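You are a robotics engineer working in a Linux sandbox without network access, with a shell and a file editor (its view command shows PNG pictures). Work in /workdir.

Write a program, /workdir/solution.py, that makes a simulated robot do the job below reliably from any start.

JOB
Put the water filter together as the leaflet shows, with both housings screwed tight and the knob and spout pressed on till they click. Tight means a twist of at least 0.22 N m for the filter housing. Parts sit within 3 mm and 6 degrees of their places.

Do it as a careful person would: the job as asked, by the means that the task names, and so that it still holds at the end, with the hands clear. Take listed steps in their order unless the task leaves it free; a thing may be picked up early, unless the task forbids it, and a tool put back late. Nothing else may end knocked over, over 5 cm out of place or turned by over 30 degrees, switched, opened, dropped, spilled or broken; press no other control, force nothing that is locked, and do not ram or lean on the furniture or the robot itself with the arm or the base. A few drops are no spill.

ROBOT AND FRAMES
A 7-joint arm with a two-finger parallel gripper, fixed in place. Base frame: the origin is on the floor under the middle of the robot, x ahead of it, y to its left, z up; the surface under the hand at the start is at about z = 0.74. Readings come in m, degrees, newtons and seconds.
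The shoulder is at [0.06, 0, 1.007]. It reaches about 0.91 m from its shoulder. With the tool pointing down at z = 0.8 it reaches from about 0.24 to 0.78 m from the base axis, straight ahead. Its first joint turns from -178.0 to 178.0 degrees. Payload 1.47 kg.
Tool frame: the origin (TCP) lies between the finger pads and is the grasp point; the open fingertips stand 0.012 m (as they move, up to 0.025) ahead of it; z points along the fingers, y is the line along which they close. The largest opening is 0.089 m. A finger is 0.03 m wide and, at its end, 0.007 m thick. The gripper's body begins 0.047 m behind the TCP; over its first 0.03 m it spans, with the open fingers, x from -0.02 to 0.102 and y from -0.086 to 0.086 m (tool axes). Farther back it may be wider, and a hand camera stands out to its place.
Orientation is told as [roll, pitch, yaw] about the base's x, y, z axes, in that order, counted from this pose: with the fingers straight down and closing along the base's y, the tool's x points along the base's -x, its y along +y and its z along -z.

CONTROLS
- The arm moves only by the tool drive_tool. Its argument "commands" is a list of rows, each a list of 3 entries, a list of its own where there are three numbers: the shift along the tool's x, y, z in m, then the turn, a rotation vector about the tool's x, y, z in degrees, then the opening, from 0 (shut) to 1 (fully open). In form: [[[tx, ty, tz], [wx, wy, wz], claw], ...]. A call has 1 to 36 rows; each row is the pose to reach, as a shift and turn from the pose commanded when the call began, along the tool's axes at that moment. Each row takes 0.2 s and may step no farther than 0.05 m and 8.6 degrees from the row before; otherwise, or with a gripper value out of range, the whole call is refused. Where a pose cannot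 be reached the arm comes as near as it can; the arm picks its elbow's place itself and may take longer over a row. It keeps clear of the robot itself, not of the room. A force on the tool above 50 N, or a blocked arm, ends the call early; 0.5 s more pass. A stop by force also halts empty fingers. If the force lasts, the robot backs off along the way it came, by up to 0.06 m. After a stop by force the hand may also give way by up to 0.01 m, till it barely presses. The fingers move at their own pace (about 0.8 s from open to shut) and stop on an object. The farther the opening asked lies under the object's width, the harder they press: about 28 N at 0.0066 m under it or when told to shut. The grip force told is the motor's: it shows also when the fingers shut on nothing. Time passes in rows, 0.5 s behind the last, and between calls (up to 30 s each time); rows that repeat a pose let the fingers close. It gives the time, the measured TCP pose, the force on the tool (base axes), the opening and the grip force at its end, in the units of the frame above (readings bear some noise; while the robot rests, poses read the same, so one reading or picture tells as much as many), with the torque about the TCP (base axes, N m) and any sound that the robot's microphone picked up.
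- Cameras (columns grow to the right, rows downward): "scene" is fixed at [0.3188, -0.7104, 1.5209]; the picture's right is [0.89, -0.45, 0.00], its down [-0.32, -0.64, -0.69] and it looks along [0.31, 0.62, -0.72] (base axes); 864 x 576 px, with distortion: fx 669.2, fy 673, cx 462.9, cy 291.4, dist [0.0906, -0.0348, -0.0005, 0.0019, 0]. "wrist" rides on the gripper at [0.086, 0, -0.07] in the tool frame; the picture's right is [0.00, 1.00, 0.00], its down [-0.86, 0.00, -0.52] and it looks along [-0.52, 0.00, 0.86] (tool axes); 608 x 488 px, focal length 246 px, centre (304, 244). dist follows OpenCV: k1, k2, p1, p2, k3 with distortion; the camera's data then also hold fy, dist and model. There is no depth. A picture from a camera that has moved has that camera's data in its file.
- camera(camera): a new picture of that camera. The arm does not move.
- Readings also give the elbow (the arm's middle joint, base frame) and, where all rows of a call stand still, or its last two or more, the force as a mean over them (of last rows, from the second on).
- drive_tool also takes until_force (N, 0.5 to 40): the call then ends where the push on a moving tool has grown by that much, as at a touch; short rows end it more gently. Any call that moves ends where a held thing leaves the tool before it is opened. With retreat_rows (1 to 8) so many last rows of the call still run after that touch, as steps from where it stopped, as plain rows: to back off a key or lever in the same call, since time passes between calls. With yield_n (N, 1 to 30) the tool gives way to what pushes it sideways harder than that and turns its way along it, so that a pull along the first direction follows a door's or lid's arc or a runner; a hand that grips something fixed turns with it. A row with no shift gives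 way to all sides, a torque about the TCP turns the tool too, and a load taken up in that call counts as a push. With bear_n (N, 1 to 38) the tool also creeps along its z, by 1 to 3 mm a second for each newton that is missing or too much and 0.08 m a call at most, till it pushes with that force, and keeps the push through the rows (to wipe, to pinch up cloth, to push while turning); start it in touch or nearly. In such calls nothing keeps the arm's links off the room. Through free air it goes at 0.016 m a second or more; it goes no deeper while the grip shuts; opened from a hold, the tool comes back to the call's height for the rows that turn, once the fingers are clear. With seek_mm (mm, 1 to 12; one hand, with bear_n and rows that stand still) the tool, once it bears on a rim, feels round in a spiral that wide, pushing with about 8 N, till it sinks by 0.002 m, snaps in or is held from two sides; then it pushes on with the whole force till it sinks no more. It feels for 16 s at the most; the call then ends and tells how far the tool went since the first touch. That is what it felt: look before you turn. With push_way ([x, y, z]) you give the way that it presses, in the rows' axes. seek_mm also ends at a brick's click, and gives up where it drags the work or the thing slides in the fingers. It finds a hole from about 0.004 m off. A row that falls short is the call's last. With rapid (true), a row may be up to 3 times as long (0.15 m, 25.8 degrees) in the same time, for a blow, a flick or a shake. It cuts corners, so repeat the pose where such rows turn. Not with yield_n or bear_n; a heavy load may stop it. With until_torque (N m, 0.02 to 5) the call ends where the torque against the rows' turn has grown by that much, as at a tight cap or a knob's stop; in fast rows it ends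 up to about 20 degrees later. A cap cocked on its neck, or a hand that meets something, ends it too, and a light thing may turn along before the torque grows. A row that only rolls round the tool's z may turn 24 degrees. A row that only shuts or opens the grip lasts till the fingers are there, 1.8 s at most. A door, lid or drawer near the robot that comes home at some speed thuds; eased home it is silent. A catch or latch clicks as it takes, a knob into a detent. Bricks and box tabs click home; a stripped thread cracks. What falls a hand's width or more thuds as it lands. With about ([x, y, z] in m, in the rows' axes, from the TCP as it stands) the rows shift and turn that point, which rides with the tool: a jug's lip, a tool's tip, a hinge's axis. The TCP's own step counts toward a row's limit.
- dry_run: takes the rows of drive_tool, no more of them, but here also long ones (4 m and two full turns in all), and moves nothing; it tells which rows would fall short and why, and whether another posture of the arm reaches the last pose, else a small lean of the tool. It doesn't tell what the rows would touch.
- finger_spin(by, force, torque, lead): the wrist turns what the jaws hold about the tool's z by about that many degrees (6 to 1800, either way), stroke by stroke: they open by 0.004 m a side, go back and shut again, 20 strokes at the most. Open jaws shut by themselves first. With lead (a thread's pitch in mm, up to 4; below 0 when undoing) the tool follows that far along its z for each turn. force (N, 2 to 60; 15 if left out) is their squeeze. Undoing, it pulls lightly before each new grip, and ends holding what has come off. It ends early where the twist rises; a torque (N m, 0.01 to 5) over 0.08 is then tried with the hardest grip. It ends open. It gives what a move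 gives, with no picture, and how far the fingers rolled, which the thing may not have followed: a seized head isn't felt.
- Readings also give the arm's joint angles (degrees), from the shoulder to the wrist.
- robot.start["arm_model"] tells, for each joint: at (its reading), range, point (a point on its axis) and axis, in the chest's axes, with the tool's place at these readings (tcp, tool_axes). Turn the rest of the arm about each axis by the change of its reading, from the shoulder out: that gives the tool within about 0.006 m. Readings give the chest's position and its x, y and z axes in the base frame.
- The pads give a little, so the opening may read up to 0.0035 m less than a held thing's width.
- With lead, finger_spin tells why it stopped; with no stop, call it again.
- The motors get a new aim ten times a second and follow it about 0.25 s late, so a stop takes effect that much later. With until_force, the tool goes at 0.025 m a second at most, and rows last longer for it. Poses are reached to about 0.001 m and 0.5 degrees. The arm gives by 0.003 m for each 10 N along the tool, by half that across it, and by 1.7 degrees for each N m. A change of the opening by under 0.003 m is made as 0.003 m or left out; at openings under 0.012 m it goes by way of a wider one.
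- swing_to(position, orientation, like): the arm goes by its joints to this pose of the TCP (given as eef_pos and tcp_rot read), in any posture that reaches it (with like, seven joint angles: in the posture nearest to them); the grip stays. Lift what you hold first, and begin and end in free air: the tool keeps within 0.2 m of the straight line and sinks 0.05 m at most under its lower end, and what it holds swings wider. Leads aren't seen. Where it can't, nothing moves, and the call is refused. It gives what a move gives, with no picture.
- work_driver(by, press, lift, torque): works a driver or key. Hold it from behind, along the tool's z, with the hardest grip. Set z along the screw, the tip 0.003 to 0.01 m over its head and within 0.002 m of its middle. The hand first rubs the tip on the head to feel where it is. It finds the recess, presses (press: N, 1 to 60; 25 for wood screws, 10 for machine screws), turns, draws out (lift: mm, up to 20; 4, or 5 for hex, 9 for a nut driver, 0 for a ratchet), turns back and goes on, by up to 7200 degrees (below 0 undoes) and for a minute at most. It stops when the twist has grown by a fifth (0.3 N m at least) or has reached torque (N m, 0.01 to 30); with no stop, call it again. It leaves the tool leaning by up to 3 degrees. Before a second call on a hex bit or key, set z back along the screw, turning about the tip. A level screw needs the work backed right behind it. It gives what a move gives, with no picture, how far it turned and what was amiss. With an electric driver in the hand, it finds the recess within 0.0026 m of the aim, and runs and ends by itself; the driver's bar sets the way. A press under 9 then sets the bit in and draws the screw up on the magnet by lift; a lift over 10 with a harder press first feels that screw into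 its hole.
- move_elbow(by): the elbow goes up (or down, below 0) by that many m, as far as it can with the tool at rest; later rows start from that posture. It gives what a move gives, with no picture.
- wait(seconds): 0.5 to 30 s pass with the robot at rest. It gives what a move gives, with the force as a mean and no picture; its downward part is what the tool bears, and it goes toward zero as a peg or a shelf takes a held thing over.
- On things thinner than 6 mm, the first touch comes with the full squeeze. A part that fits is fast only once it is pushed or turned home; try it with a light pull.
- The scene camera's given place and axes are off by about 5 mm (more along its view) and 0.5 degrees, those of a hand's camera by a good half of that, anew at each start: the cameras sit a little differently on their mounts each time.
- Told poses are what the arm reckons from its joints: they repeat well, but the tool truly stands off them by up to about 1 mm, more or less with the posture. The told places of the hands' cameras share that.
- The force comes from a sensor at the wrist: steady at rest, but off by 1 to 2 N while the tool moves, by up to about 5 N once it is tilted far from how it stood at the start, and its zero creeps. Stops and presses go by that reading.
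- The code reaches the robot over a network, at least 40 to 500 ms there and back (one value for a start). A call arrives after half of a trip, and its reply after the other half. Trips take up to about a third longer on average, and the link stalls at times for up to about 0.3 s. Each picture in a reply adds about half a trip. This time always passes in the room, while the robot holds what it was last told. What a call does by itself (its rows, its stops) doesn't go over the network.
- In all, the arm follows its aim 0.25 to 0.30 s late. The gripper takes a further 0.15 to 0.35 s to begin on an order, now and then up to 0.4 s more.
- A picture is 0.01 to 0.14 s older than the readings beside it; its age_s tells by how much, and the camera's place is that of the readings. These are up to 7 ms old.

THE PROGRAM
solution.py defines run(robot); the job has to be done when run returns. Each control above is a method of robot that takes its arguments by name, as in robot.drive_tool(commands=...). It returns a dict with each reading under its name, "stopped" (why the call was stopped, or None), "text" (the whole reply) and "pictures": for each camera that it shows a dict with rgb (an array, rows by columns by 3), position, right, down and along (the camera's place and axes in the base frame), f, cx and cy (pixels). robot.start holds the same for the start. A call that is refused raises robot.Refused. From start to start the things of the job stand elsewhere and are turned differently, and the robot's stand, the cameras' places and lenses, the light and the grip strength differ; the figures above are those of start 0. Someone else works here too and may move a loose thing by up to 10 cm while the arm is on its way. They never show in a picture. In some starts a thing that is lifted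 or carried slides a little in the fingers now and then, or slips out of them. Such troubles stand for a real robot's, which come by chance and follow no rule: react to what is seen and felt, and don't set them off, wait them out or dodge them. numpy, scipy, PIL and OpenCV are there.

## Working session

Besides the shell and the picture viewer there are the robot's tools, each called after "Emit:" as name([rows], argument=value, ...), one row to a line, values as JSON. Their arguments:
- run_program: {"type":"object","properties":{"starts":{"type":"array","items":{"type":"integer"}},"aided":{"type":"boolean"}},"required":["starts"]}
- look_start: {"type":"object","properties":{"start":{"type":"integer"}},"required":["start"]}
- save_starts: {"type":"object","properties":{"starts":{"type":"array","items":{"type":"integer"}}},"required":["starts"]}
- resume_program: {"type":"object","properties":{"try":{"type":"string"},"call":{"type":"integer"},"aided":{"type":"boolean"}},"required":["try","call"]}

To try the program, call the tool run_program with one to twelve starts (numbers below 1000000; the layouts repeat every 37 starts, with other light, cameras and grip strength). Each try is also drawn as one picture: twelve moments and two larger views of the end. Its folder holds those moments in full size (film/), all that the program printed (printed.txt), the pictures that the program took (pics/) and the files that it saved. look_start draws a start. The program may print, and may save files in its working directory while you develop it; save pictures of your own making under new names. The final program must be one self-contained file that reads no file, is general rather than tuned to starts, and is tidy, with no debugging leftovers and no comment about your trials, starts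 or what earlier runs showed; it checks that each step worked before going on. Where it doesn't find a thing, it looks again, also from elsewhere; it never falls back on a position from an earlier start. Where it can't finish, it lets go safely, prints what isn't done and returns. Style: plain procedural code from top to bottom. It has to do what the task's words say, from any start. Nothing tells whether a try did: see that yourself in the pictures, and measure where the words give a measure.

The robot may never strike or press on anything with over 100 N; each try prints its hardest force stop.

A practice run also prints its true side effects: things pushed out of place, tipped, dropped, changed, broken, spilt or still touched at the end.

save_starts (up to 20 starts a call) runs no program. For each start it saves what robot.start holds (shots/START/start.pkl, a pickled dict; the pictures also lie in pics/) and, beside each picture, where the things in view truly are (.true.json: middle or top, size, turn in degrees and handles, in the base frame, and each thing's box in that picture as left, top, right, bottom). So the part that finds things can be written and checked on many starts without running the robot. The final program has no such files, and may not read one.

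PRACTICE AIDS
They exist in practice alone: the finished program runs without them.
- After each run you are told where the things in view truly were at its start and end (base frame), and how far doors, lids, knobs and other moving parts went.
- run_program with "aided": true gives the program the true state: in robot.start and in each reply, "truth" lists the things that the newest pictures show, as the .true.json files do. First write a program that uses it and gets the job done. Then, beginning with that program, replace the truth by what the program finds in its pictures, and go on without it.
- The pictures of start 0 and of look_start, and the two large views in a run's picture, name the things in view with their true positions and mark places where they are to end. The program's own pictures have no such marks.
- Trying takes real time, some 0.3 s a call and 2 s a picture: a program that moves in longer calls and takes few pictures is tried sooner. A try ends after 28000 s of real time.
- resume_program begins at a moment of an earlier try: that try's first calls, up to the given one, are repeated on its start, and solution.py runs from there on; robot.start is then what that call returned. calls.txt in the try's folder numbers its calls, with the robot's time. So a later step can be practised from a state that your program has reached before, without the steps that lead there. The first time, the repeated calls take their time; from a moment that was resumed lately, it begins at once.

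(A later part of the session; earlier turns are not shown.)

```bash
cd /workdir; cat dev/src/d_*.py dev/src/e_*.py
```

```text
# ---------------------------------------------------------------- measuring a thing by its edges

def edges_of(solids, eye):
    """Points on the edges of the solids as seen from the eye, and the edges' directions there."""
    points, tangents = [], []
    for solid in solids:
        half, lines, circles = solid["half"], [], []
        if solid["colour"] is None:
            continue
        if solid["bore"] is None:
            corners = np.array([[1, 1, 1], [1, -1, 1], [-1, -1, 1], [-1, 1, 1]]) * half
            lines = list(zip(corners, np.roll(corners, 1, 0)))
        else:
            x, y, _ = carry(inv(solid["pose"]), eye)
            if np.hypot(x, y) > 1.05 * half[0] and half[2] > 0.003:
                for side in (1, -1):
                    rim = rotation(Z, np.arctan2(y, x) + side * np.arccos(half[0] / np.hypot(x, y))) @ [half[0], 0, 0]
                    lines.append((rim - half[2] * UP, rim + half[2] * UP))
            if half[0] > 0.005 and solid["colour"] != "blue":
                circles = [(radius, z) for radius in (half[0], solid["bore"]) if radius for z in (half[2], -half[2])]
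        for start, end in lines:
            count = int(np.clip(norm(end - start) / 0.004, 2, 30))
            points.append(carry(solid["pose"], start + (end - start) * (np.arange(count)[:, None] + 0.5) / count))
            tangents.append(np.tile(solid["pose"][:3, :3] @ unit(end - start), (count, 1)))
        for radius, z in circles:
            spokes = rotation(Z, np.linspace(0, 2 * np.pi, int(np.clip(radius / 0.0006, 12, 40)), endpoint=False))
            points.append(carry(solid["pose"], spokes @ [radius, 0, z]))
            tangents.append(spokes[:, :, 1] @ solid["pose"][:3, :3].T)
    return np.vstack(points), np.vstack(tangents)


def nearest_edge(image, pixels, normals, window):
    """How far along its normal the likeliest edge lies from each pixel, and how strong it is."""
    steps = np.arange(-window - 2, window + 2.1, 0.5)
    aside = np.array([-1, 0, 1])[:, None, None, None] * (normals[:, None, ::-1] * [-1, 1])
    spots = pixels[:, None] + steps[:, None] * normals[:, None] + aside
    profile = np.stack([map_coordinates(image[..., channel], [spots[..., 1], spots[..., 0]], order=1, mode="nearest")
                        for channel in range(image.shape[2])], -1).mean(0)
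    slope, steps = norm(profile[:, 2:] - profile[:, :-2], axis=-1), steps[1:-1]
    peaks = (slope >= np.roll(slope, 1, 1)) & (slope >= np.roll(slope, -1, 1)) & (np.abs(steps) <= window)
    best = np.argmax(peaks * np.tanh(slope / 0.2) * np.exp(-0.5 * (steps / window) ** 2), 1)[:, None]
    strength = np.take_along_axis(slope * peaks, best, 1)
    weight = np.maximum(slope - 0.6 * strength, 0) * (np.abs(steps - steps[best]) <= 1.5) + 1e-9
    return (weight * steps).sum(1) / weight.sum(1), strength[:, 0]


def edge_equations(name, view, pose, window):
    """Linear equations, one for each visible edge point, for a step of the thing and a step of the camera."""
    kind = KIND[name]
    camera = view["tool"] @ STATE["camera"]
    solids = place(SHAPES[kind], pose)
    points, tangents = edges_of(solids, camera[:3, 3])
    pixels = project(view, points)
    keep = ((pixels > 6) & (pixels < np.array(view["size"][::-1]) - 6)).all(1)
    keep &= (carry(inv(camera), points)[:, 2] > 0.02) & (points[:, 2] > STATE["table"] - 0.02)
    keep[keep] = ~hidden(solids + view["hand"] + obstacles(name), camera[:3, 3], points[keep])
    points, tangents, pixels = points[keep], tangents[keep], pixels[keep]
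    normals = unit(project(view, points + 1e-4 * tangents) - pixels)[:, ::-1] * [1, -1]
    image = view["image"]
    if window > 2.5 or kind == "spout":
        image = np.dstack([0.3 * image, view["maps"][MARKS[kind][0][0]]])
    offset, strength = nearest_edge(image, pixels, normals, window)
    local = carry(inv(camera), points)
    slope = np.c_[normals, -(normals * local[:, :2]).sum(1) / local[:, 2]] * view["focal"] / local[:, 2:]
    outer = slope @ camera[:3, :3].T
    rows = np.c_[outer, np.cross(points - carry(pose, MIDDLE[kind]), outer), -slope, -np.cross(local, slope)]
    return rows, offset, ramp(strength, 0.03, 0.09)


def fit(name, views, start, slack, axes=np.eye(3), calibrate=False, windows=(8, 5, 3, 2, 2, 2)):
    """Lays the thing's edges on those in the pictures; gives its pose and the share of edges that were met.

    slack is how far it may be off from start along and about the axes, in mm and degrees.
    """
    middle, pose = MIDDLE[KIND[name]], start
    slack = np.r_[np.multiply(slack[:3], MM), np.radians(slack[3:]), [0.004] * 3, [0.007] * 3]
    firmness = np.diag(1 / slack) @ np.kron(np.diag([1, 1, 0, 0]), axes.T) + np.diag(np.r_[[0] * 6, 1 / slack[6:]])
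    free = 12 if calibrate else 6
    firmness = (firmness.T @ firmness)[:free, :free]
    for window in windows:
        rows, offset, trust = (np.concatenate(part) for part in
                               zip(*[edge_equations(name, view, pose, window) for view in views]))
        rows, step = rows[:, :free], np.zeros(free)
        so_far = np.r_[difference(pose, start, carry(start, middle)),
                       difference(inv(CAMERA_MOUNT) @ STATE["camera"], np.eye(4), np.zeros(3))][:free]
        for scale in (window, window / 2, window / 4, window / 4):
            weight = trust / (1 + ((offset - rows @ step) / scale) ** 2) / (window / 2) ** 2
            step = np.linalg.solve(rows.T * weight @ rows + firmness, rows.T * weight @ offset - firmness @ so_far)
        pose = nudge(step[:6], carry(pose, middle)) @ pose
        if calibrate:
            STATE["camera"] = STATE["camera"] @ nudge(step[6:], np.zeros(3))
    return pose, np.sum(trust * (np.abs(offset - rows @ step) < 1.0)) / (len(trust) + 10)


def tidy(kind, pose):
    """The same pose with a round part's meaningless spin taken out, and either-way parts top up."""
    if kind in LEVEL or kind == "spout":
        return pose
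    if kind in ("ring", "white cartridge", "black cartridge") and pose[2, 2] < -0.3:
        pose = pose @ end_over_end(kind)
    return along(pose[:3, 2], pose[:3, 3])


def laid_flat(name, pose):
    """The resting pose that a measured pose comes close to, or None if the thing leans on something."""
    kind = KIND[name]
    middle, rests = carry(pose, MIDDLE[kind]), rest_poses(kind)
    for rest in rests + [rests[0] @ end_over_end(kind)] * (kind == "knob"):
        yaw = heading(pose[:3, 2]) - heading(rest[:3, 2]) if abs(rest[2, 2]) < 0.5 else heading(pose[:3, 0])
        flat = shift(middle[0], middle[1], support(name, middle[None])[0]) @ turn(Z, yaw) @ rest
        tilt = max(angle_between(flat[:3, axis], pose[:3, axis]) for axis in ((0, 2) if kind == "spout" else (2,)))
        if abs(carry(flat, MIDDLE[kind])[2] - middle[2]) < 0.002 and np.radians(tilt) * SIZE[kind] < 0.003:
            return flat
    return None


def measure(name, views, guess):
    """The pose of a thing that stands or lies somewhere near guess, and the share of edges that were met."""
    kind = KIND[name]
    if kind in LEVEL:
        return fit(name, views, guess, (10, 10, 0.1, 0.01, 0.01, 10))
    socket = seat_pose(SPOUT_HOLE, -14.5)
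    if kind == "spout" and norm(guess[:3, 3] - socket[:3, 3]) < 0.01 and guess[2, 2] > 0.98:
        upright = frame(rotation(Z, np.radians(heading(guess[:3, 0]))), socket[:3, 3])
        return fit(name, views, upright, (0.4, 0.4, 0.15, 1, 1, 10))
    pose, met = fit(name, views, guess, (6, 6, 4, 6, 6, 10))
    flat = laid_flat(name, pose)
    if flat is not None:
        pose, met = fit(name, views, flat, (3, 3, 0.05, 0.02, 0.02, 3), windows=(2, 2, 2))
    return tidy(kind, pose), met


# ---------------------------------------------------------------- moving

class Setback(Exception):
    """A step did not go as planned and has to be begun anew."""


def note(reply):
    STATE["reading"] = reply
    STATE["fast"] |= any(sound in str(reply.get("heard")) for sound in ("snap", "click"))
    return reply


def tool_now():
    reading = STATE["reading"]
    axes = Rotation.from_euler("xyz", reading["tcp_rot"], degrees=True).as_matrix() @ TOOL_DOWN
    return frame(axes, reading["eef_pos"])


def joints_now():
    return np.radians(STATE["reading"]["joint angles"])


def opening_now():
    return max(STATE["reading"]["width"], 0.0)


def load():
    """The spheres of the hand and of what it holds, in the tool's frame."""
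    spheres = hand_balls(opening_now())
    if STATE["held"]:
        name, in_hand = STATE["held"]
        part = BALLS[KIND[name]]
        spheres = np.vstack([spheres, np.c_[carry(in_hand, part[:, :3]), part[:, 3]]])
    return spheres


def awkwardness(tools):
    """A cost for tool poses, infinite where they are out of reach."""
    tilt = angle_between(tools[..., :3, 2], -UP)
    outward = unit((tools[..., :3, 3] - SHOULDER) * [1, 1, 0])
    spare = spare_reach(tools)
    cost = 0.4 * (tilt / 60) ** 2 + 0.6 * ramp(tilt, 65, 95) + 1.5 * tools[..., 2, 1] ** 2
    cost += 0.5 * ramp(-spare, -0.04, 0) + 1.5 * ramp(spare, 0.33, 0.45)
    cost += 0.8 * ramp(tilt, 50, 80) * ramp(spare, 0.2, 0.32)
    cost += 0.5 * np.maximum(-tools[..., 2, 0], 0) + 0.8 * np.maximum(-(tools[..., :3, 2] * outward).sum(-1), 0)
    cost += 0.05 * (1 - (tools[..., :3, 0] * outward).sum(-1)) ** 2
    return np.where((spare > 0.004) & (spare < 0.47 - 0.16 * ramp(tilt, 55, 80)) & (tilt < 95), cost, np.inf)


def arm_gap(joints, solids):
    """The least gap between the arm's links and the solids or the table; the wrist bulges to one side."""
    elbow, wrist, tool = arm_chain(joints)
    bulge = wrist + 0.05 * (tool[..., :3, :3] @ rotation(Z, -joints[..., 6]))[..., 1]
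    points = [elbow + (wrist - elbow) * share for share in np.linspace(0, 1, 6)]
    points = np.stack(points + [bulge, carry(tool, [0, 0, -0.22]), carry(tool, [0, 0, -0.27])], -2)
    radii = [0.1, 0.085, 0.075, 0.07, 0.07, 0.072, 0.06, 0.048, 0.048]
    return (np.minimum(distance(solids, points, 0.15), points[..., 2] - STATE["table"]) - radii).min(-1)


def posture_for(poses, solids):
    """Joint angles for the first of a chain of tool poses, from which the arm glides freely through the others."""
    if any(np.less(gap_between(poses[0], barred), (25, 16)).all() for barred in STATE["barred"]):
        return None
    options = [postures(pose) for pose in poses]
    if not all(len(q) for q in options):
        return None
    first = current = options[0]
    strain = first[:, 2] ** 2 + 0.3 * first[:, 4] ** 2 + 0.02 * ((first - joints_now()) ** 2).sum(1)
    strain += 3 * ramp(np.abs(first[:, 6]), 2.4, 3.0)
    for following in options:
        apart = norm(current[:, None] - following, axis=-1)
        current = following[apart.argmin(1)]
        room = arm_gap(current, solids)
        strain += np.where((apart.min(1) < 0.8) & (room > 0.012), apart.min(1) ** 2 + ramp(-room, -0.03, 0), np.inf)
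    return first[np.argmin(strain)] if strain.min() < 5 else None


def fine_steps(route):
    """Joint angles all along a route, and the leg of the route that each belongs to."""
    legs = [np.linspace(a, b, int(np.abs(b - a).max() / 0.02) + 2) for a, b in zip(route, route[1:])]
    return np.vstack(legs), np.repeat(np.arange(len(legs)), [len(leg) for leg in legs])


def tight_legs(route, spheres, solids, room=(0.012, 0.028), height=0.11):
    """The legs of a route through joint angles that lack room or height, which may be small only near its ends."""
    path, legs = fine_steps(route)
    tools = arm_chain(path)[2]
    gaps = np.minimum(clearance(spheres, tools, solids, room[1] + MM), arm_gap(path, solids) + 0.01)
    run = np.r_[0, np.cumsum(norm(np.diff(carry(tools, np.eye(3) * 0.1), axis=0), axis=-1).max(1))]
    heights = (carry(tools, spheres[:, :3])[..., 2] - spheres[:, 3]).min(1) - STATE["table"]
    tight = np.zeros(len(path), bool)
    for value, slope, leeway, (least, enough) in ((gaps, 0.12, 0.003, room), (heights, 0.35, 0.02, (height, height))):
        first, last = np.minimum(value[[0, -1]] - leeway, least)
        tight |= value < np.minimum(np.minimum(first + slope * run, last + slope * (run[-1] - run)), enough)
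    return np.unique(legs[tight])


def route_is_clear(route, spheres, solids):
    return not len(tight_legs(route, spheres, solids))


def swing(robot, joints, halvings=3):
    """Takes the arm to joint angles, in two halves where it refuses to go at once."""
    tool = arm_chain(joints)[2]
    angles = Rotation.from_matrix(tool[:3, :3] @ TOOL_DOWN).as_euler("xyz", degrees=True)
    try:
        reply = note(robot.swing_to(position=tool[:3, 3].tolist(), orientation=angles.tolist(),
                                    like=np.degrees(joints).tolist()))
    except robot.Refused as refusal:
        if not halvings:
            raise Setback(str(refusal)) from refusal
        swing(robot, (joints_now() + joints) / 2, halvings - 1)
        return swing(robot, joints, halvings - 1)
    STATE["aim"] = tool_now() if reply["stopped"] else tool
    if reply["stopped"]:
        raise Setback(reply["stopped"])


def easy_posture(joints):
    """A posture high over the table, on the side where the hand is."""
    side = heading(arm_chain(joints)[2][:3, 3] - SHOULDER)
    return np.radians([side, -25, 0, 115, 0, 55, np.degrees(joints[6]) / 2])


def ways_out(joints, spheres, solids):
    """Routes from a posture into free air, the shortest first.

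    The arm rears back or lifts the hand, and may go on to the easy posture.
    """
    tool, rear, easy = arm_chain(joints)[2], np.radians([0, -1, 0, 0, 0, 0, 0]), easy_posture(joints)
    routes = [[joints, joints + degrees * rear] for degrees in (6, 14, 26)]
    for lift in (0.08, 0.17):
        options = postures(shift(z=lift) @ tool)
        if len(options):
            lifted = options[np.argmin(norm(options - joints, axis=1))]
            routes += [[joints, lifted], [joints, lifted, lifted + 25 * rear]]
    routes = [[joints]] + [route for route in routes
                           if route[-1][1] > JOINT_RANGE[1, 0] and route_is_clear(route, spheres, solids)]
    return routes + [route + [easy] for route in routes if route_is_clear(route + [easy], spheres, solids)][:1]


def bend(route, point, wanted):
    """A route with the same ends, changed as little as need be to take a point of the tool through wanted places."""
    route = route.copy()
    for _ in range(6):
        places = carry(arm_chain(route)[2], point)
        slopes = (carry(arm_chain(route[:, None] + 1e-6 * np.eye(7))[2], point) - places[:, None]) / 1e-6
        pull = np.linalg.solve(slopes.transpose(0, 2, 1) @ slopes + 0.01 * np.eye(3), (wanted - places)[..., None])
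        route[1:-1] = np.clip(route + (slopes @ pull)[..., 0], *JOINT_RANGE.T)[1:-1]
    return route


def low_route(start, goal, spheres, solids):
    """The route on which the held part would fall least far: low, round other things and away from edges."""
    name, in_hand = STATE["held"]
    point, foot = carry(in_hand, MIDDLE[KIND[name]]), SHOULDER * [1, 1, 0]
    ends = carry(arm_chain(np.array([start, goal]))[2], point) - foot
    shares = np.r_[0, np.linspace(0, 1, 17), 1]
    azimuth, direct = (np.interp(shares, [0, 1], values) for values in (heading(ends), norm(ends[:, :2], axis=1)))
    best = (np.inf, None)
    for arc in (direct, 0.38, 0.44, 0.5, 0.56, 0.62):
        reach = direct + (arc - direct) * ramp(-np.abs(shares - 0.5), -0.5, -0.25)
        wanted = carry(turn(Z, azimuth) @ shift(reach, 0, ends[:, 2].min()), np.zeros(3)) + foot
        wanted[[0, -1], 2] = ends[:, 2]
        run = np.r_[0, np.cumsum(norm(np.diff(wanted[:, :2], axis=0), axis=1))]
        exposure = 1 + ramp(-on_table(wanted), -0.25, -0.05) + ramp(reach, 0.55, 0.7)
        route = start + shares[:, None] * (goal - start)
        for _ in range(14):
            wanted[:, 2] = (wanted[:, 2] - 1.2 * np.abs(run[:, None] - run)).max(1)
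            risk = np.gradient(run) @ (exposure * (wanted[:, 2] - STATE["table"]) ** 2)
            if risk > best[0]:
                break
            route = bend(route, point, wanted)
            tight = tight_legs(route, spheres, solids, (0.035, 0.035), 0.045)
            if not len(tight):
                best = (risk, list(route))
                break
            wanted[np.union1d(tight, tight + 1), 2] += 0.016
    return best[1]


def find_route(goal):
    """A way through free air to the joint angles goal, or None."""
    spheres, solids, start = load(), obstacles(), joints_now()
    if STATE["held"] and gap_between(*arm_chain(np.array([start, goal]))[2])[0] > 50:
        route = low_route(start, goal, spheres, solids)
        if route:
            return route
    if route_is_clear([start, goal], spheres, solids):
        return [start, goal]
    outs, ins = ways_out(start, spheres, solids), ways_out(goal, spheres, solids)
    for first, last in sorted(np.ndindex(len(outs), len(ins)), key=sum)[1:]:
        route = outs[first] + ins[last][::-1]
        if route_is_clear(route, spheres, solids):
            return route
    return None


def travel(robot, goal):
    """Takes the arm to joint angles through free air; a held part is carried at a slow and even pace."""
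    route, STATE["goal"] = find_route(goal), arm_chain(goal)[2]
    if route is None:
        raise Setback("no free way for the arm")
    if STATE["held"]:
        path = fine_steps(route)[0]
        tools = arm_chain(path)[2]
        effort = np.cumsum([0] + [np.divide(gap_between(a, b), (24, 6)).max() for a, b in zip(tools, tools[1:])])
        rows = path[np.searchsorted(effort, np.linspace(0, effort[-1], int(effort[-1]) + 2)[1:])]
        for part in batches(rows, 14):
            drive(robot, arm_chain(part)[2])
            if np.abs(joints_now() - part[-1]).max() > 0.15:
                swing(robot, part[-1])
    else:
        for a, b in zip(route, route[1:]):
            pieces = np.abs((b - a) * [1, 1.3, 1, 1.3, 1, 1, 0.4]).max() / 1.2
            for joints in np.linspace(a, b, int(pieces) + 2)[1:]:
                swing(robot, joints)


def drive(robot, poses, **options):
    """Moves the tool through poses, one a row."""
    start = STATE["aim"]
    steps = [inv(start) @ pose for pose in poses]
    rows = [[step[:3, 3].tolist(), Rotation.from_matrix(step[:3, :3]).as_rotvec(degrees=True).tolist(), STATE["claw"]]
            for step in steps]
    reply = note(robot.drive_tool(commands=rows, **options))
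    STATE["aim"] = poses[-1]
    if reply["stopped"] or any(key.startswith("out of reach") for key in reply):
        way = poses[-1][:3, 3] - start[:3, 3]
        share = (tool_now()[:3, 3] - start[:3, 3]) @ way / (way @ way + 1e-12)
        STATE["aim"] = frame(poses[-1][:3, :3], start[:3, 3] + share * way)
        if "until_force" not in options or not reply["stopped"] or "changed by" not in reply["stopped"]:
            STATE["aim"] = tool_now()
            raise Setback(reply["stopped"] or "out of reach")
    return reply


def move(robot, goal, stride=0.02, dwell=0, **options):
    """Moves the tool straight to goal and lets it settle there for dwell rows."""
    start = STATE["aim"]
    step = difference(goal, start, start[:3, 3])
    count = int(np.clip(np.ceil(max(norm(step[:3]) / stride, np.degrees(norm(step[3:])) / 6)), 1, 36 - dwell))
    shares = np.r_[np.arange(1, count + 1) / count, [1] * dwell]
    return drive(robot, nudge(shares[:, None] * step, start[:3, 3]) @ start, **options)


def feel(robot, goal, force=4.0, stride=0.002, dwell=0):
    """Moves gently towards goal; tells whether the tool met something on the way."""
    return bool(move(robot, goal, stride, dwell, until_force=force)["stopped"])


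def jaws(robot, opening):
    STATE["claw"] = min(opening / FULL_OPENING, 1.0)
    return note(robot.drive_tool(commands=[[[0, 0, 0], [0, 0, 0], STATE["claw"]]]))["width"]


def push(robot, force, point, idle):
    """One step towards bearing on point with a force, allowing for the way the arm gives.

    force is what the tool is to feel, and idle is the reading from before the touch.
    """
    reading, tool = STATE["reading"], tool_now()
    felt = np.r_[reading.get("mean force", reading["force"]), reading["moment"]] - idle
    step = compliance(joints_now()) @ (felt - np.r_[force, np.cross(point - tool[:3, 3], force)])
    return move(robot, nudge(step, STATE["aim"][:3, 3]) @ STATE["aim"], 0.003, dwell=2)


def rest(robot):
    """Lets the arm come to rest in free air; gives the force and torque that it reads there."""
    reading = note(robot.wait(seconds=0.5))
    STATE["aim"] = tool_now()
    return np.r_[reading["force"], reading["moment"]]


# ---------------------------------------------------------------- looking

def look(robot, scale=1.0):
    rest(robot)
    return make_view(robot.camera(camera="wrist")["pictures"]["wrist"], tool_now(), opening_now(), scale)


def camera_at(target, away, azimuth, tilt, roll):
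    """Tool poses from which the camera has target a little above the middle of its picture."""
    camera = (shift(*target) @ turn(Z, azimuth) @ turn(Y, tilt) @ shift(z=away)
              @ turn(Z, roll - azimuth - 90) @ turn(X, 180 - 12))
    return camera @ inv(STATE["camera"])


def overview(robot, azimuths, outward=0.565):
    """Pictures from high above the table."""
    views = []
    for azimuth in sorted(azimuths, reverse=bool(heading(tool_now()[:3, 3]) > np.mean(azimuths))):
        spot = carry(shift(*SHOULDER[:2], STATE["table"]) @ turn(Z, azimuth), [outward, 0, 0])
        joints = posture_for([camera_at(spot, 0.52, azimuth + 180, 12, azimuth)], obstacles())
        if joints is not None and find_route(joints):
            travel(robot, joints)
            views.append(look(robot))
    return views


def close_views(robot, name, target, away, count, slant=22, varied=False):
    """Pictures of a thing, aimed at target, from different sides and from places where little is in the way.

    slant is the angle off the vertical that is liked best. With varied, the camera is rolled differently for each.
    """
    solids, facing = obstacles(), heading(target - SHOULDER)
    rolls = np.arange(-150, 151, 30) if varied else np.arange(-60, 61, 30)
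    azimuth, tilt, roll, far = (grid.ravel() for grid in np.meshgrid(
        np.arange(0, 360, 30) + facing + RANDOM.uniform(-15, 15), [8, 22, 36, 50], rolls, [1, 1.3, 1.7]))
    tools = np.array([camera_at(target, away * f, a, t, facing + r) for a, t, r, f in zip(azimuth, tilt, roll, far)])
    usable = (spare_reach(tools) > 0.01) & (clearance(load(), tools, solids) > 0.025)
    tools, tilt, roll, far = tools[usable], tilt[usable], roll[usable], far[usable]
    eyes = (tools @ STATE["camera"])[:, :3, 3]
    cost = 1.2 * (far - 1) + ((tilt - slant) / 45) ** 2 + (0 if varied else 0.2 * (roll / 60) ** 2)
    cost += 0.5 * awkwardness(tools)
    cost -= (1 if varied else 3) * share_shown(name, tools, opening_now())
    views = []
    for _ in range(60):
        if len(views) == count or not np.isfinite(cost).any():
            break
        best = np.argmin(cost + 0.5 * norm(tools[:, :3, 3] - tool_now()[:3, 3], axis=1))
        joints = posture_for([tools[best]], solids)
        cost[best] = np.inf
        if joints is not None and find_route(joints):
            travel(robot, joints)
            views.append(look(robot))
            cost += (1.0 if varied else 2.5) * ramp(-angle_between(eyes - target, eyes[best] - target), -50, 0) ** 1.5
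            cost += varied * 1.2 * ramp(-np.abs(wrap(roll - roll[best])), -100, 0)
    return views
```

```bash
cd /workdir; cat dev/src/f_*.py dev/src/g_*.py
```

```text
# ---------------------------------------------------------------- keeping track of the things

TWINS = ("ring", "housing")
SWEEPS = [((-48, -16, 16, 48), 0.565), ((-64, -32, 0, 32, 64), 0.64), ((-57, -22, 22, 57), 0.535)]


def overlap(name, pose, depth=0.004, but=()):
    """The share of a thing that would, at this pose, be that deep inside other things."""
    solids = [solid for solid in obstacles(name, *but, *STATE["lost"]) if solid["colour"] not in (None, "metal")]
    return (distance(solids, carry(pose, BALLS[KIND[name]][:, :3])) < -depth).mean()


def locate(name, views, around=(0.45, 0.0), radius=1.1, hints=()):
    """Searches the pictures for a thing and notes its pose; tells whether it was found.

    A thing that is not found counts as lost, but its last pose is still avoided.
    """
    kind = KIND[name]
    found = [(pose, score) for pose, score in search(name, views, around, radius) if overlap(name, pose) < 0.15]
    votes = [evidence(name, view) for view in views]
    best, noted = 0.0, middle_of(name) if name in THINGS else np.zeros(3)
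    likely = [pose for pose, score in found[:6 if name in STATE["lost"] else 3] if score > max(0.15, found[0][1] - 0.25)]
    for index, guess in enumerate([*hints, *likely]):
        pose, met = measure(name, views, guess)
        score = agreement(name, views, votes, pose)[0]
        if kind == "spout":
            sure = met > 0.35 and (met + score > 0.45 or index < len(hints))
        else:
            sure = met > 0.35 and met + score > 0.45 or met > 0.2 and score > 0.3
        merit = met + 0.5 * score - min(2 * overlap(name, pose, 0, ["base"]), 0.2) * (kind == "spout")
        merit += 0.4 * (kind in TWINS and norm(carry(pose, MIDDLE[kind]) - noted) < 0.04)
        if sure and merit > best and overlap(name, pose) < 0.15:
            THINGS[name], best = pose, merit
    STATE["lost"] = STATE["lost"] - {name} if best else STATE["lost"] | {name}
    return best > 0


def keep_track(views, *but):
    """Corrects the poses of the loose things that the pictures show, and notices those that are gone."""
    for name in [name for name in THINGS if name not in {"base", *but} | STATE["fitted"] | STATE["lost"]]:
        showing = [view for view in views if share_shown(name, view["tool"][None], view["opening"])[0] > 0.7]
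        if showing:
            score, shown = agreement(name, showing, [evidence(name, view, 1) for view in showing], THINGS[name])
            pose, met = measure(name, showing, THINGS[name])
            if shown > 0.4 and score + met < 0.25:
                locate(name, views, middle_of(name), 0.15)
            elif len(showing) > 1 and met > 0.55:
                THINGS[name] = pose


def missing():
    held = STATE["held"][:1] if STATE["held"] else ()
    return [name for name in KIND if name in STATE["lost"] or name not in THINGS and name not in held]


def find_missing(robot, wanted):
    """Looks over the whole table for all that has gone missing, and from elsewhere too for the wanted thing."""
    for azimuths, outward in SWEEPS:
        if wanted in missing() or set(missing()) - STATE["sought"]:
            views = overview(robot, np.add(azimuths, RANDOM.uniform(-6, 6)), outward)
            keep_track(views)
            for name in missing():
                locate(name, views)
        STATE["sought"] = set(missing())
    if wanted not in THINGS:
        raise Setback(f"the {wanted} is nowhere to be seen")


def settle_knob(views):
    """Notes the knob with its foot at the end that has the hole; tells whether the pictures show which that is."""
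    ways, vote = [THINGS["knob"], THINGS["knob"] @ end_over_end("knob")], 0.0
    spokes = rotation(Z, np.arange(12) * np.pi / 6) @ [1, 0, 0]
    for view in views:
        for sign, pose in zip((1, -1), ways):
            facing = unit(pose[:3, 3] - (view["tool"] @ STATE["camera"])[:3, 3]) @ pose[:3, 2]
            middle, rim = (sample(view["image"][..., 1], project(view, carry(pose, spokes * np.array(radii)[:, None])))
                           for radii in ([0.001, 0.003] * 6, [0.009] * 12))
            if facing > 0.25:
                vote += sign * facing * np.sign(0.6 * np.percentile(rim, 25) - middle.min())
    THINGS["knob"] = ways[int(vote < 0)]
    return abs(vote) > 0.3


def inspect(robot, name, hints=()):
    """Measures a thing from close by, and searches for it where it is not at its noted place."""
    jaws(robot, FULL_OPENING)
    for attempt in range(4):
        if attempt != 1 or name not in THINGS:
            find_missing(robot, name)
        expected = middle_of(name)
        away = (0.13 + 0.8 * SIZE[KIND[name]]) * (1.5 if name in STATE["lost"] else 1)
        views = close_views(robot, name, expected, away, 2 + (attempt > 0), slant=36 if attempt else 22)
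        found = views and locate(name, views, expected, 0.15 if attempt < 3 else 0.3, [THINGS[name], *hints])
        keep_track(views, name)
        if found and norm(middle_of(name) - expected) < 0.04 and (name != "knob" or settle_knob(views)):
            return
    raise Setback(f"the {name} could not be measured")


def calibrate(robot):
    """Measures the base from many sides, which also gives how the camera sits and how high the table is."""
    views, results = [], []
    for along_base, away in ((0.04, 0.17), (-0.07, 0.15)):
        views += close_views(robot, "base", carry(THINGS["base"], (0, along_base, 0.03)), away, 4, varied=True)
    for flip in (0, 180):
        STATE["camera"] = CAMERA_MOUNT
        pose, met = fit("base", views, THINGS["base"] @ turn(Z, flip), (15, 15, 5, 0.05, 0.05, 5), calibrate=True,
                        windows=(24, 16, 10, 6, 4, 3, 2, 2, 2))
        results.append((met, pose, STATE["camera"]))
    met, THINGS["base"], STATE["camera"] = max(results, key=lambda result: result[0])
    if met < 0.5:
        STATE["camera"] = CAMERA_MOUNT
        raise Setback("the base could not be measured")
    STATE["table"] = THINGS["base"][2, 3]
    return views


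def survey(robot, azimuths, outward):
    """Finds the table, the base and everything around it."""
    THINGS.clear()
    STATE["lost"] = set()
    views = overview(robot, azimuths, outward)
    STATE["top"] = find_table(views)
    for name in KIND:
        for pose, score in search(name, views)[:1]:
            if score > 0.1:
                THINGS[name] = pose
    if "base" not in THINGS:
        raise Setback("the base is nowhere to be seen")
    close = calibrate(robot)
    for name in KIND:
        if name != "base" and not locate(name, views):
            locate(name, views + close)
    keep_track(views + close)


# ---------------------------------------------------------------- choosing grips

GRIP_ZONES = {"white cartridge": [(19, 0, 95)], "black cartridge": [(19, 0, 95)], "knob": [(15, 0, 21.5)],
              "housing": [(28, 0, 112), (16.2, 115, 134)], "spout": [(14, 16, 50), (4.3, 52, 127)]}
PAD_POINTS = np.array([(0, 16), (0, 7), (9, 7), (-9, 7), (0, 3.5)]) * MM
STAND_OFF = 0.06


def grips_of(kind):
    """The ways to hold a part, in groups of (width, opening, tool poses in the part's frame, costs).

    A ring is pinched by its wall; other parts are held across their axis, with the tool leaning in any way.
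    """
    if kind == "ring":
        pinch = shift(0, 0.0224, fingertip(0.011) + 0.003) @ frame(TOOL_DOWN) @ turn(Z, [0, 180])
        return [(0.011, 0.022, pinch, np.zeros(2))]
    groups = []
    for radius, low, high in np.multiply(GRIP_ZONES[kind], MM):
        tip = fingertip(2 * radius)
        spin, height, lean, pad, flip = (grid.ravel() for grid in np.meshgrid(
            np.arange(0, 360, 15) if kind == "spout" else [0],
            np.linspace(low + 0.008 - 0.004 * (kind == "knob"), high - 0.006, int((high - low) / 0.016) + 2),
            np.arange(0, 181, 10), range(len(PAD_POINTS)), [0, 180]))
        aside, depth = PAD_POINTS[pad].T
        grips = (turn(Z, spin) @ shift(z=height) @ turn(Y, lean) @ frame(TOOL_DOWN)
                 @ shift(-aside, 0, depth - tip) @ turn(Z, flip))
        axis = carry(inv(grips), np.arange(low, high, MM)[:, None] * UP)
        contact = ((np.abs(axis[..., 0]) < 0.014) & (np.abs(axis[..., 2] - tip + 0.017) < 0.016)).sum(1)
        cost = ramp(-contact, -26, -8) ** 2 + 0.15 * (depth < 0.01) + 15 * np.abs(aside)
        cost += 40 * (height - (0.04 if kind == "spout" else MIDDLE[kind][2])) ** 2
        usable = (contact >= 9) & ((depth > 0.005) | (kind == "knob"))
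        groups += [(2 * radius, 2 * radius + margin, grips[usable], cost[usable] + extra)
                   for margin, extra in ((0.016, 0.0), (0.007, 0.8))]
    return groups


def look_alikes(kind):
    """The turns after which a part is just as it was."""
    spins = turn(Z, [0] if kind == "spout" else np.arange(0, 360, 10))
    if kind.endswith("cartridge"):
        return np.concatenate([spins, spins @ end_over_end(kind)])
    return spins


def rate(tools, width, opening, solids, rise):
    """The cost of gripping or letting go at each tool pose, which is reached from behind or from above."""
    shut = hand_balls(width)
    spheres = np.vstack([hand_balls(opening), shut[shut[:, 2] > fingertip(width) - 0.006]])
    spheres[:, 3] += 0.0045 * (spheres[:, 3] > 0.009)
    cost = awkwardness(tools)
    gaps = np.where(np.isfinite(cost), 0.014, 0.0)
    stations = [(0, back) for back in np.linspace(0, STAND_OFF, 4)] + [(up, 0) for up in np.linspace(0, rise, 4)[1:]]
    for up, back in stations:
        alive = gaps > 0.0015
        if alive.any():
            poses = shift(z=up) @ tools[alive] @ shift(z=-back)
            gap = clearance(spheres, poses, solids, 0.014) * (spare_reach(poses) > 0.004)
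            gaps[alive] = np.minimum(gaps[alive], gap)
    return np.where(gaps > 0.0015, cost + 1.2 * ramp(-gaps, -0.014, 0) ** 3, np.inf)


def fits_round(kind, grips, width, opening):
    """Whether the hand can come to these grips and shut there without striking the part itself."""
    fine = np.ones(len(grips), bool)
    for gape, back, needed in [(width, 0, -0.001)] + [(opening, back, 0.002) for back in (0, 0.015, 0.03)]:
        spheres = hand_balls(gape)
        points = carry(grips[fine] @ shift(z=-back), spheres[:, :3])
        fine[fine] = (distance(SHAPES[kind], points, 0.022) - spheres[:, 3]).min(-1) > needed
    return fine


def pinned(name):
    """The things that lie on a part, so that it cannot be lifted."""
    points = carry(shift(z=np.arange(0.004, 0.04, 0.003)), points_of(name))
    return [other for other in loose(name)
            if (distance(solids_of(other), points) - BALLS[KIND[name]][:, 3]).min() < -0.0018]


def best_places(aim, grips, width, opening, solids):
    """The cost of putting a part down at each of the aim's poses with each grip."""
    tools = aim["poses"][:, None] @ grips
    return rate(tools, width, opening, solids, aim["rise"]) + aim["costs"][:, None]


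def place_posture(aim, tool, solids):
    return posture_for([shift(z=aim["rise"]) @ tool, tool, tool @ shift(z=-STAND_OFF)], solids)


def plan_pick(name, aim, solids):
    """The best way to pick a part up so that it can be put down at the aim, or None."""
    kind = KIND[name]
    poses = THINGS[name] @ look_alikes(kind)
    options = []
    for width, opening, grips, costs in grips_of(kind):
        outlook = (awkwardness(aim["poses"][:, None] @ grips) + aim["costs"][:, None]).min(0)
        grips, costs, outlook = (values[np.isfinite(outlook)] for values in (grips, costs, outlook))
        picks = rate(poses[:, None] @ grips, width, opening, solids, 0.04) + costs
        usable = np.flatnonzero(np.isfinite(picks).any(0))
        usable = usable[fits_round(kind, grips[usable], width, opening)]
        for index in usable:
            options.append((picks[:, index].min() + outlook[index], width, opening, grips[index], picks[:, index]))
    best = dict(cost=np.inf)
    for least, width, opening, grip, picks in sorted(options, key=lambda option: option[0])[:400]:
        if least >= best["cost"]:
            break
        places = best_places(aim, grip[None], width, opening, solids)[:, 0]
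        goals = (i for i in np.argsort(places)[:6] if picks.min() + places[i] < best["cost"])
        goal = next((i for i in goals if place_posture(aim, aim["poses"][i] @ grip, solids) is not None), None)
        for index in np.argsort(picks)[:6 if goal is not None else 0]:
            tool = poses[index] @ grip
            if picks[index] + places[goal] < best["cost"]:
                joints = posture_for([tool @ shift(z=-STAND_OFF), tool, shift(z=0.04) @ tool], solids)
                if joints is not None and find_route(joints):
                    best = dict(cost=picks[index] + places[goal], width=width, opening=opening,
                                grip=grip, tool=tool, joints=joints)
    return best if "tool" in best else None


def first_plan(name, aims, *ignored):
    """The way to pick a part up for the first of the aims for which there is one, or None."""
    for aim in aims:
        plan = plan_pick(name, aim, obstacles(name, *ignored))
        if plan:
            return plan
    return None


def loose(*but):
    return [name for name in THINGS if KIND[name] not in LEVEL and name not in {*but} | STATE["fitted"]]


def in_the_way(name, aims):
    """The loose parts without which a part could be gripped."""
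    gaps = {other: distance(solids_of(other), points_of(name), 0.15).min() for other in loose(name)}
    near = [other for other in sorted(gaps, key=gaps.get) if gaps[other] < 0.14][:4]
    if not near or not first_plan(name, aims, *near):
        return []
    return [other for other in near if first_plan(name, aims, other)] or near


def hemmed_in(*but):
    """The loose parts that the hand could not get at once both housings stand on the base."""
    solids = obstacles(*loose())
    for boss in (OUTER_BOSS, INNER_BOSS):
        solids += place(SHAPES["housing"], seat_pose(boss, 3.5))
    near = [name for name in loose(*but) if norm(middle_of(name) - seat_pose(INNER_BOSS, 0)[:3, 3]) < 0.35]
    return [name for name in near if KIND[name] in ("housing", "knob", "spout") and name not in STATE["lost"]
            and not any(plan_pick(name, aim, solids) for aim in spare_aims(name, middle_of(name)))]


def plan_shoves(name, count=20000):
    """Straight paths of the shut hand that push a part a little way towards free room, and their costs."""
    points, middle, hand, solids = points_of(name), middle_of(name), hand_balls(0), obstacles(name)
    ways = rotation(Z, RANDOM.uniform(0, 2 * np.pi, count))[:, :, 0]
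    spots = RANDOM.choice(points, count) - ways * RANDOM.uniform(0.01, 0.04, (count, 1))
    spots[:, 2] -= 0.003
    tools = (frame(place=spots) @ turn(Z, heading(middle - SHOULDER) + RANDOM.uniform(-80, 80, count))
             @ turn(Y, RANDOM.choice([0, 0, -20, -40, -55], count)) @ turn(Z, RANDOM.choice([0, 90, 180, 270], count))
             @ frame(TOOL_DOWN) @ shift(z=-fingertip(0)))
    tools[:, 2, 3] += np.maximum(0.0025 - clearance(hand[-8:], tools, []), 0)
    slides = frame(place=ways[:, None] * np.linspace(0, 0.075, 6)[:, None])
    paths, ends = slides @ tools[:, None], middle + 0.06 * ways
    costs = 15 * spots[:, 2] + 40 * np.abs(np.cross(middle - spots, ways)[:, 2]) - 30 * distance(solids, ends)
    costs += 15 * np.abs(norm((ends - SHOULDER)[:, :2], axis=1) - 0.5)
    good = np.flatnonzero(np.isfinite(awkwardness(paths).max(1)) & (on_table(ends) > 0.06))
    for back in (0, 0.02):
        good = good[clearance(hand, tools[good] @ shift(z=-back), obstacles()) > 0.002]
    good = good[clearance(hand, paths[good, 1], solids_of(name)) < 0]
    good = good[clearance(hand, paths[good], solids).min(1) > 0.002]
    gaps = clearance(BALLS[KIND[name]], slides[good] @ THINGS[name], solids)
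    good = good[gaps.min(1) > gaps[:, 0] - 0.002]
    return paths[good], costs[good]


def plan_place(aims):
    """The first of the aims where the held part can be put down, as (aim, pose of the part, joint angles)."""
    grip, solids = inv(STATE["held"][1]), obstacles()
    for aim in aims:
        costs = best_places(aim, grip[None], *STATE["grip"], solids)[:, 0]
        costs += 0.1 * norm(aim["poses"][:, :3, :3] @ grip[:3, :3] - tool_now()[:3, :3], axis=(1, 2))
        for index in np.argsort(costs)[:np.isfinite(costs).sum()]:
            joints = place_posture(aim, aim["poses"][index] @ grip, solids)
            if joints is not None and find_route(joints):
                return aim, aim["poses"][index], joints
    raise Setback("no place for the held part")


def spare_aims(name, near):
    """Aims on a free spot of the table, from which the part is easy to take anew: upright first, then lying."""
    kind = KIND[name]
    reach, azimuth = (grid.ravel() for grid in np.meshgrid(np.arange(0.4, 0.63, 0.02), np.arange(-70, 71, 2.0)))
    spots = carry(shift(*SHOULDER[:2], STATE["table"]) @ turn(Z, azimuth) @ shift(reach), np.zeros(3))
    room = distance(obstacles(name), spots + 0.01 * UP, 0.2)
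    cost = 3 * ramp(-room, -0.17, -0.03) + 4 * ramp(-on_table(spots), -0.14, -0.02) + norm(spots - near, axis=1)
    spot = spots[np.argmin(cost + 3 * np.abs(reach - 0.5))]
    aims = []
    for pose in rest_poses(kind)[:1 if kind == "spout" else 2]:
        upright = pose[2, 2] > 0.5
        sides = pose @ turn(Z, [0] if upright else [0, 180] if kind == "spout" else [90, 270])
        poses = (shift(*spot) @ turn(Z, np.arange(0, 360, 15))[:, None] @ sides).reshape(-1, 4, 4)
        costs = 0.5 + 0.5 * poses[:, :3, 2] @ unit((spot - SHOULDER) * [1, 1, 0])
        aims.append(dict(poses=shift(z=0.008) @ poses, costs=costs, sink=0.008, rise=0.035, leeway=np.inf))
    return aims
```

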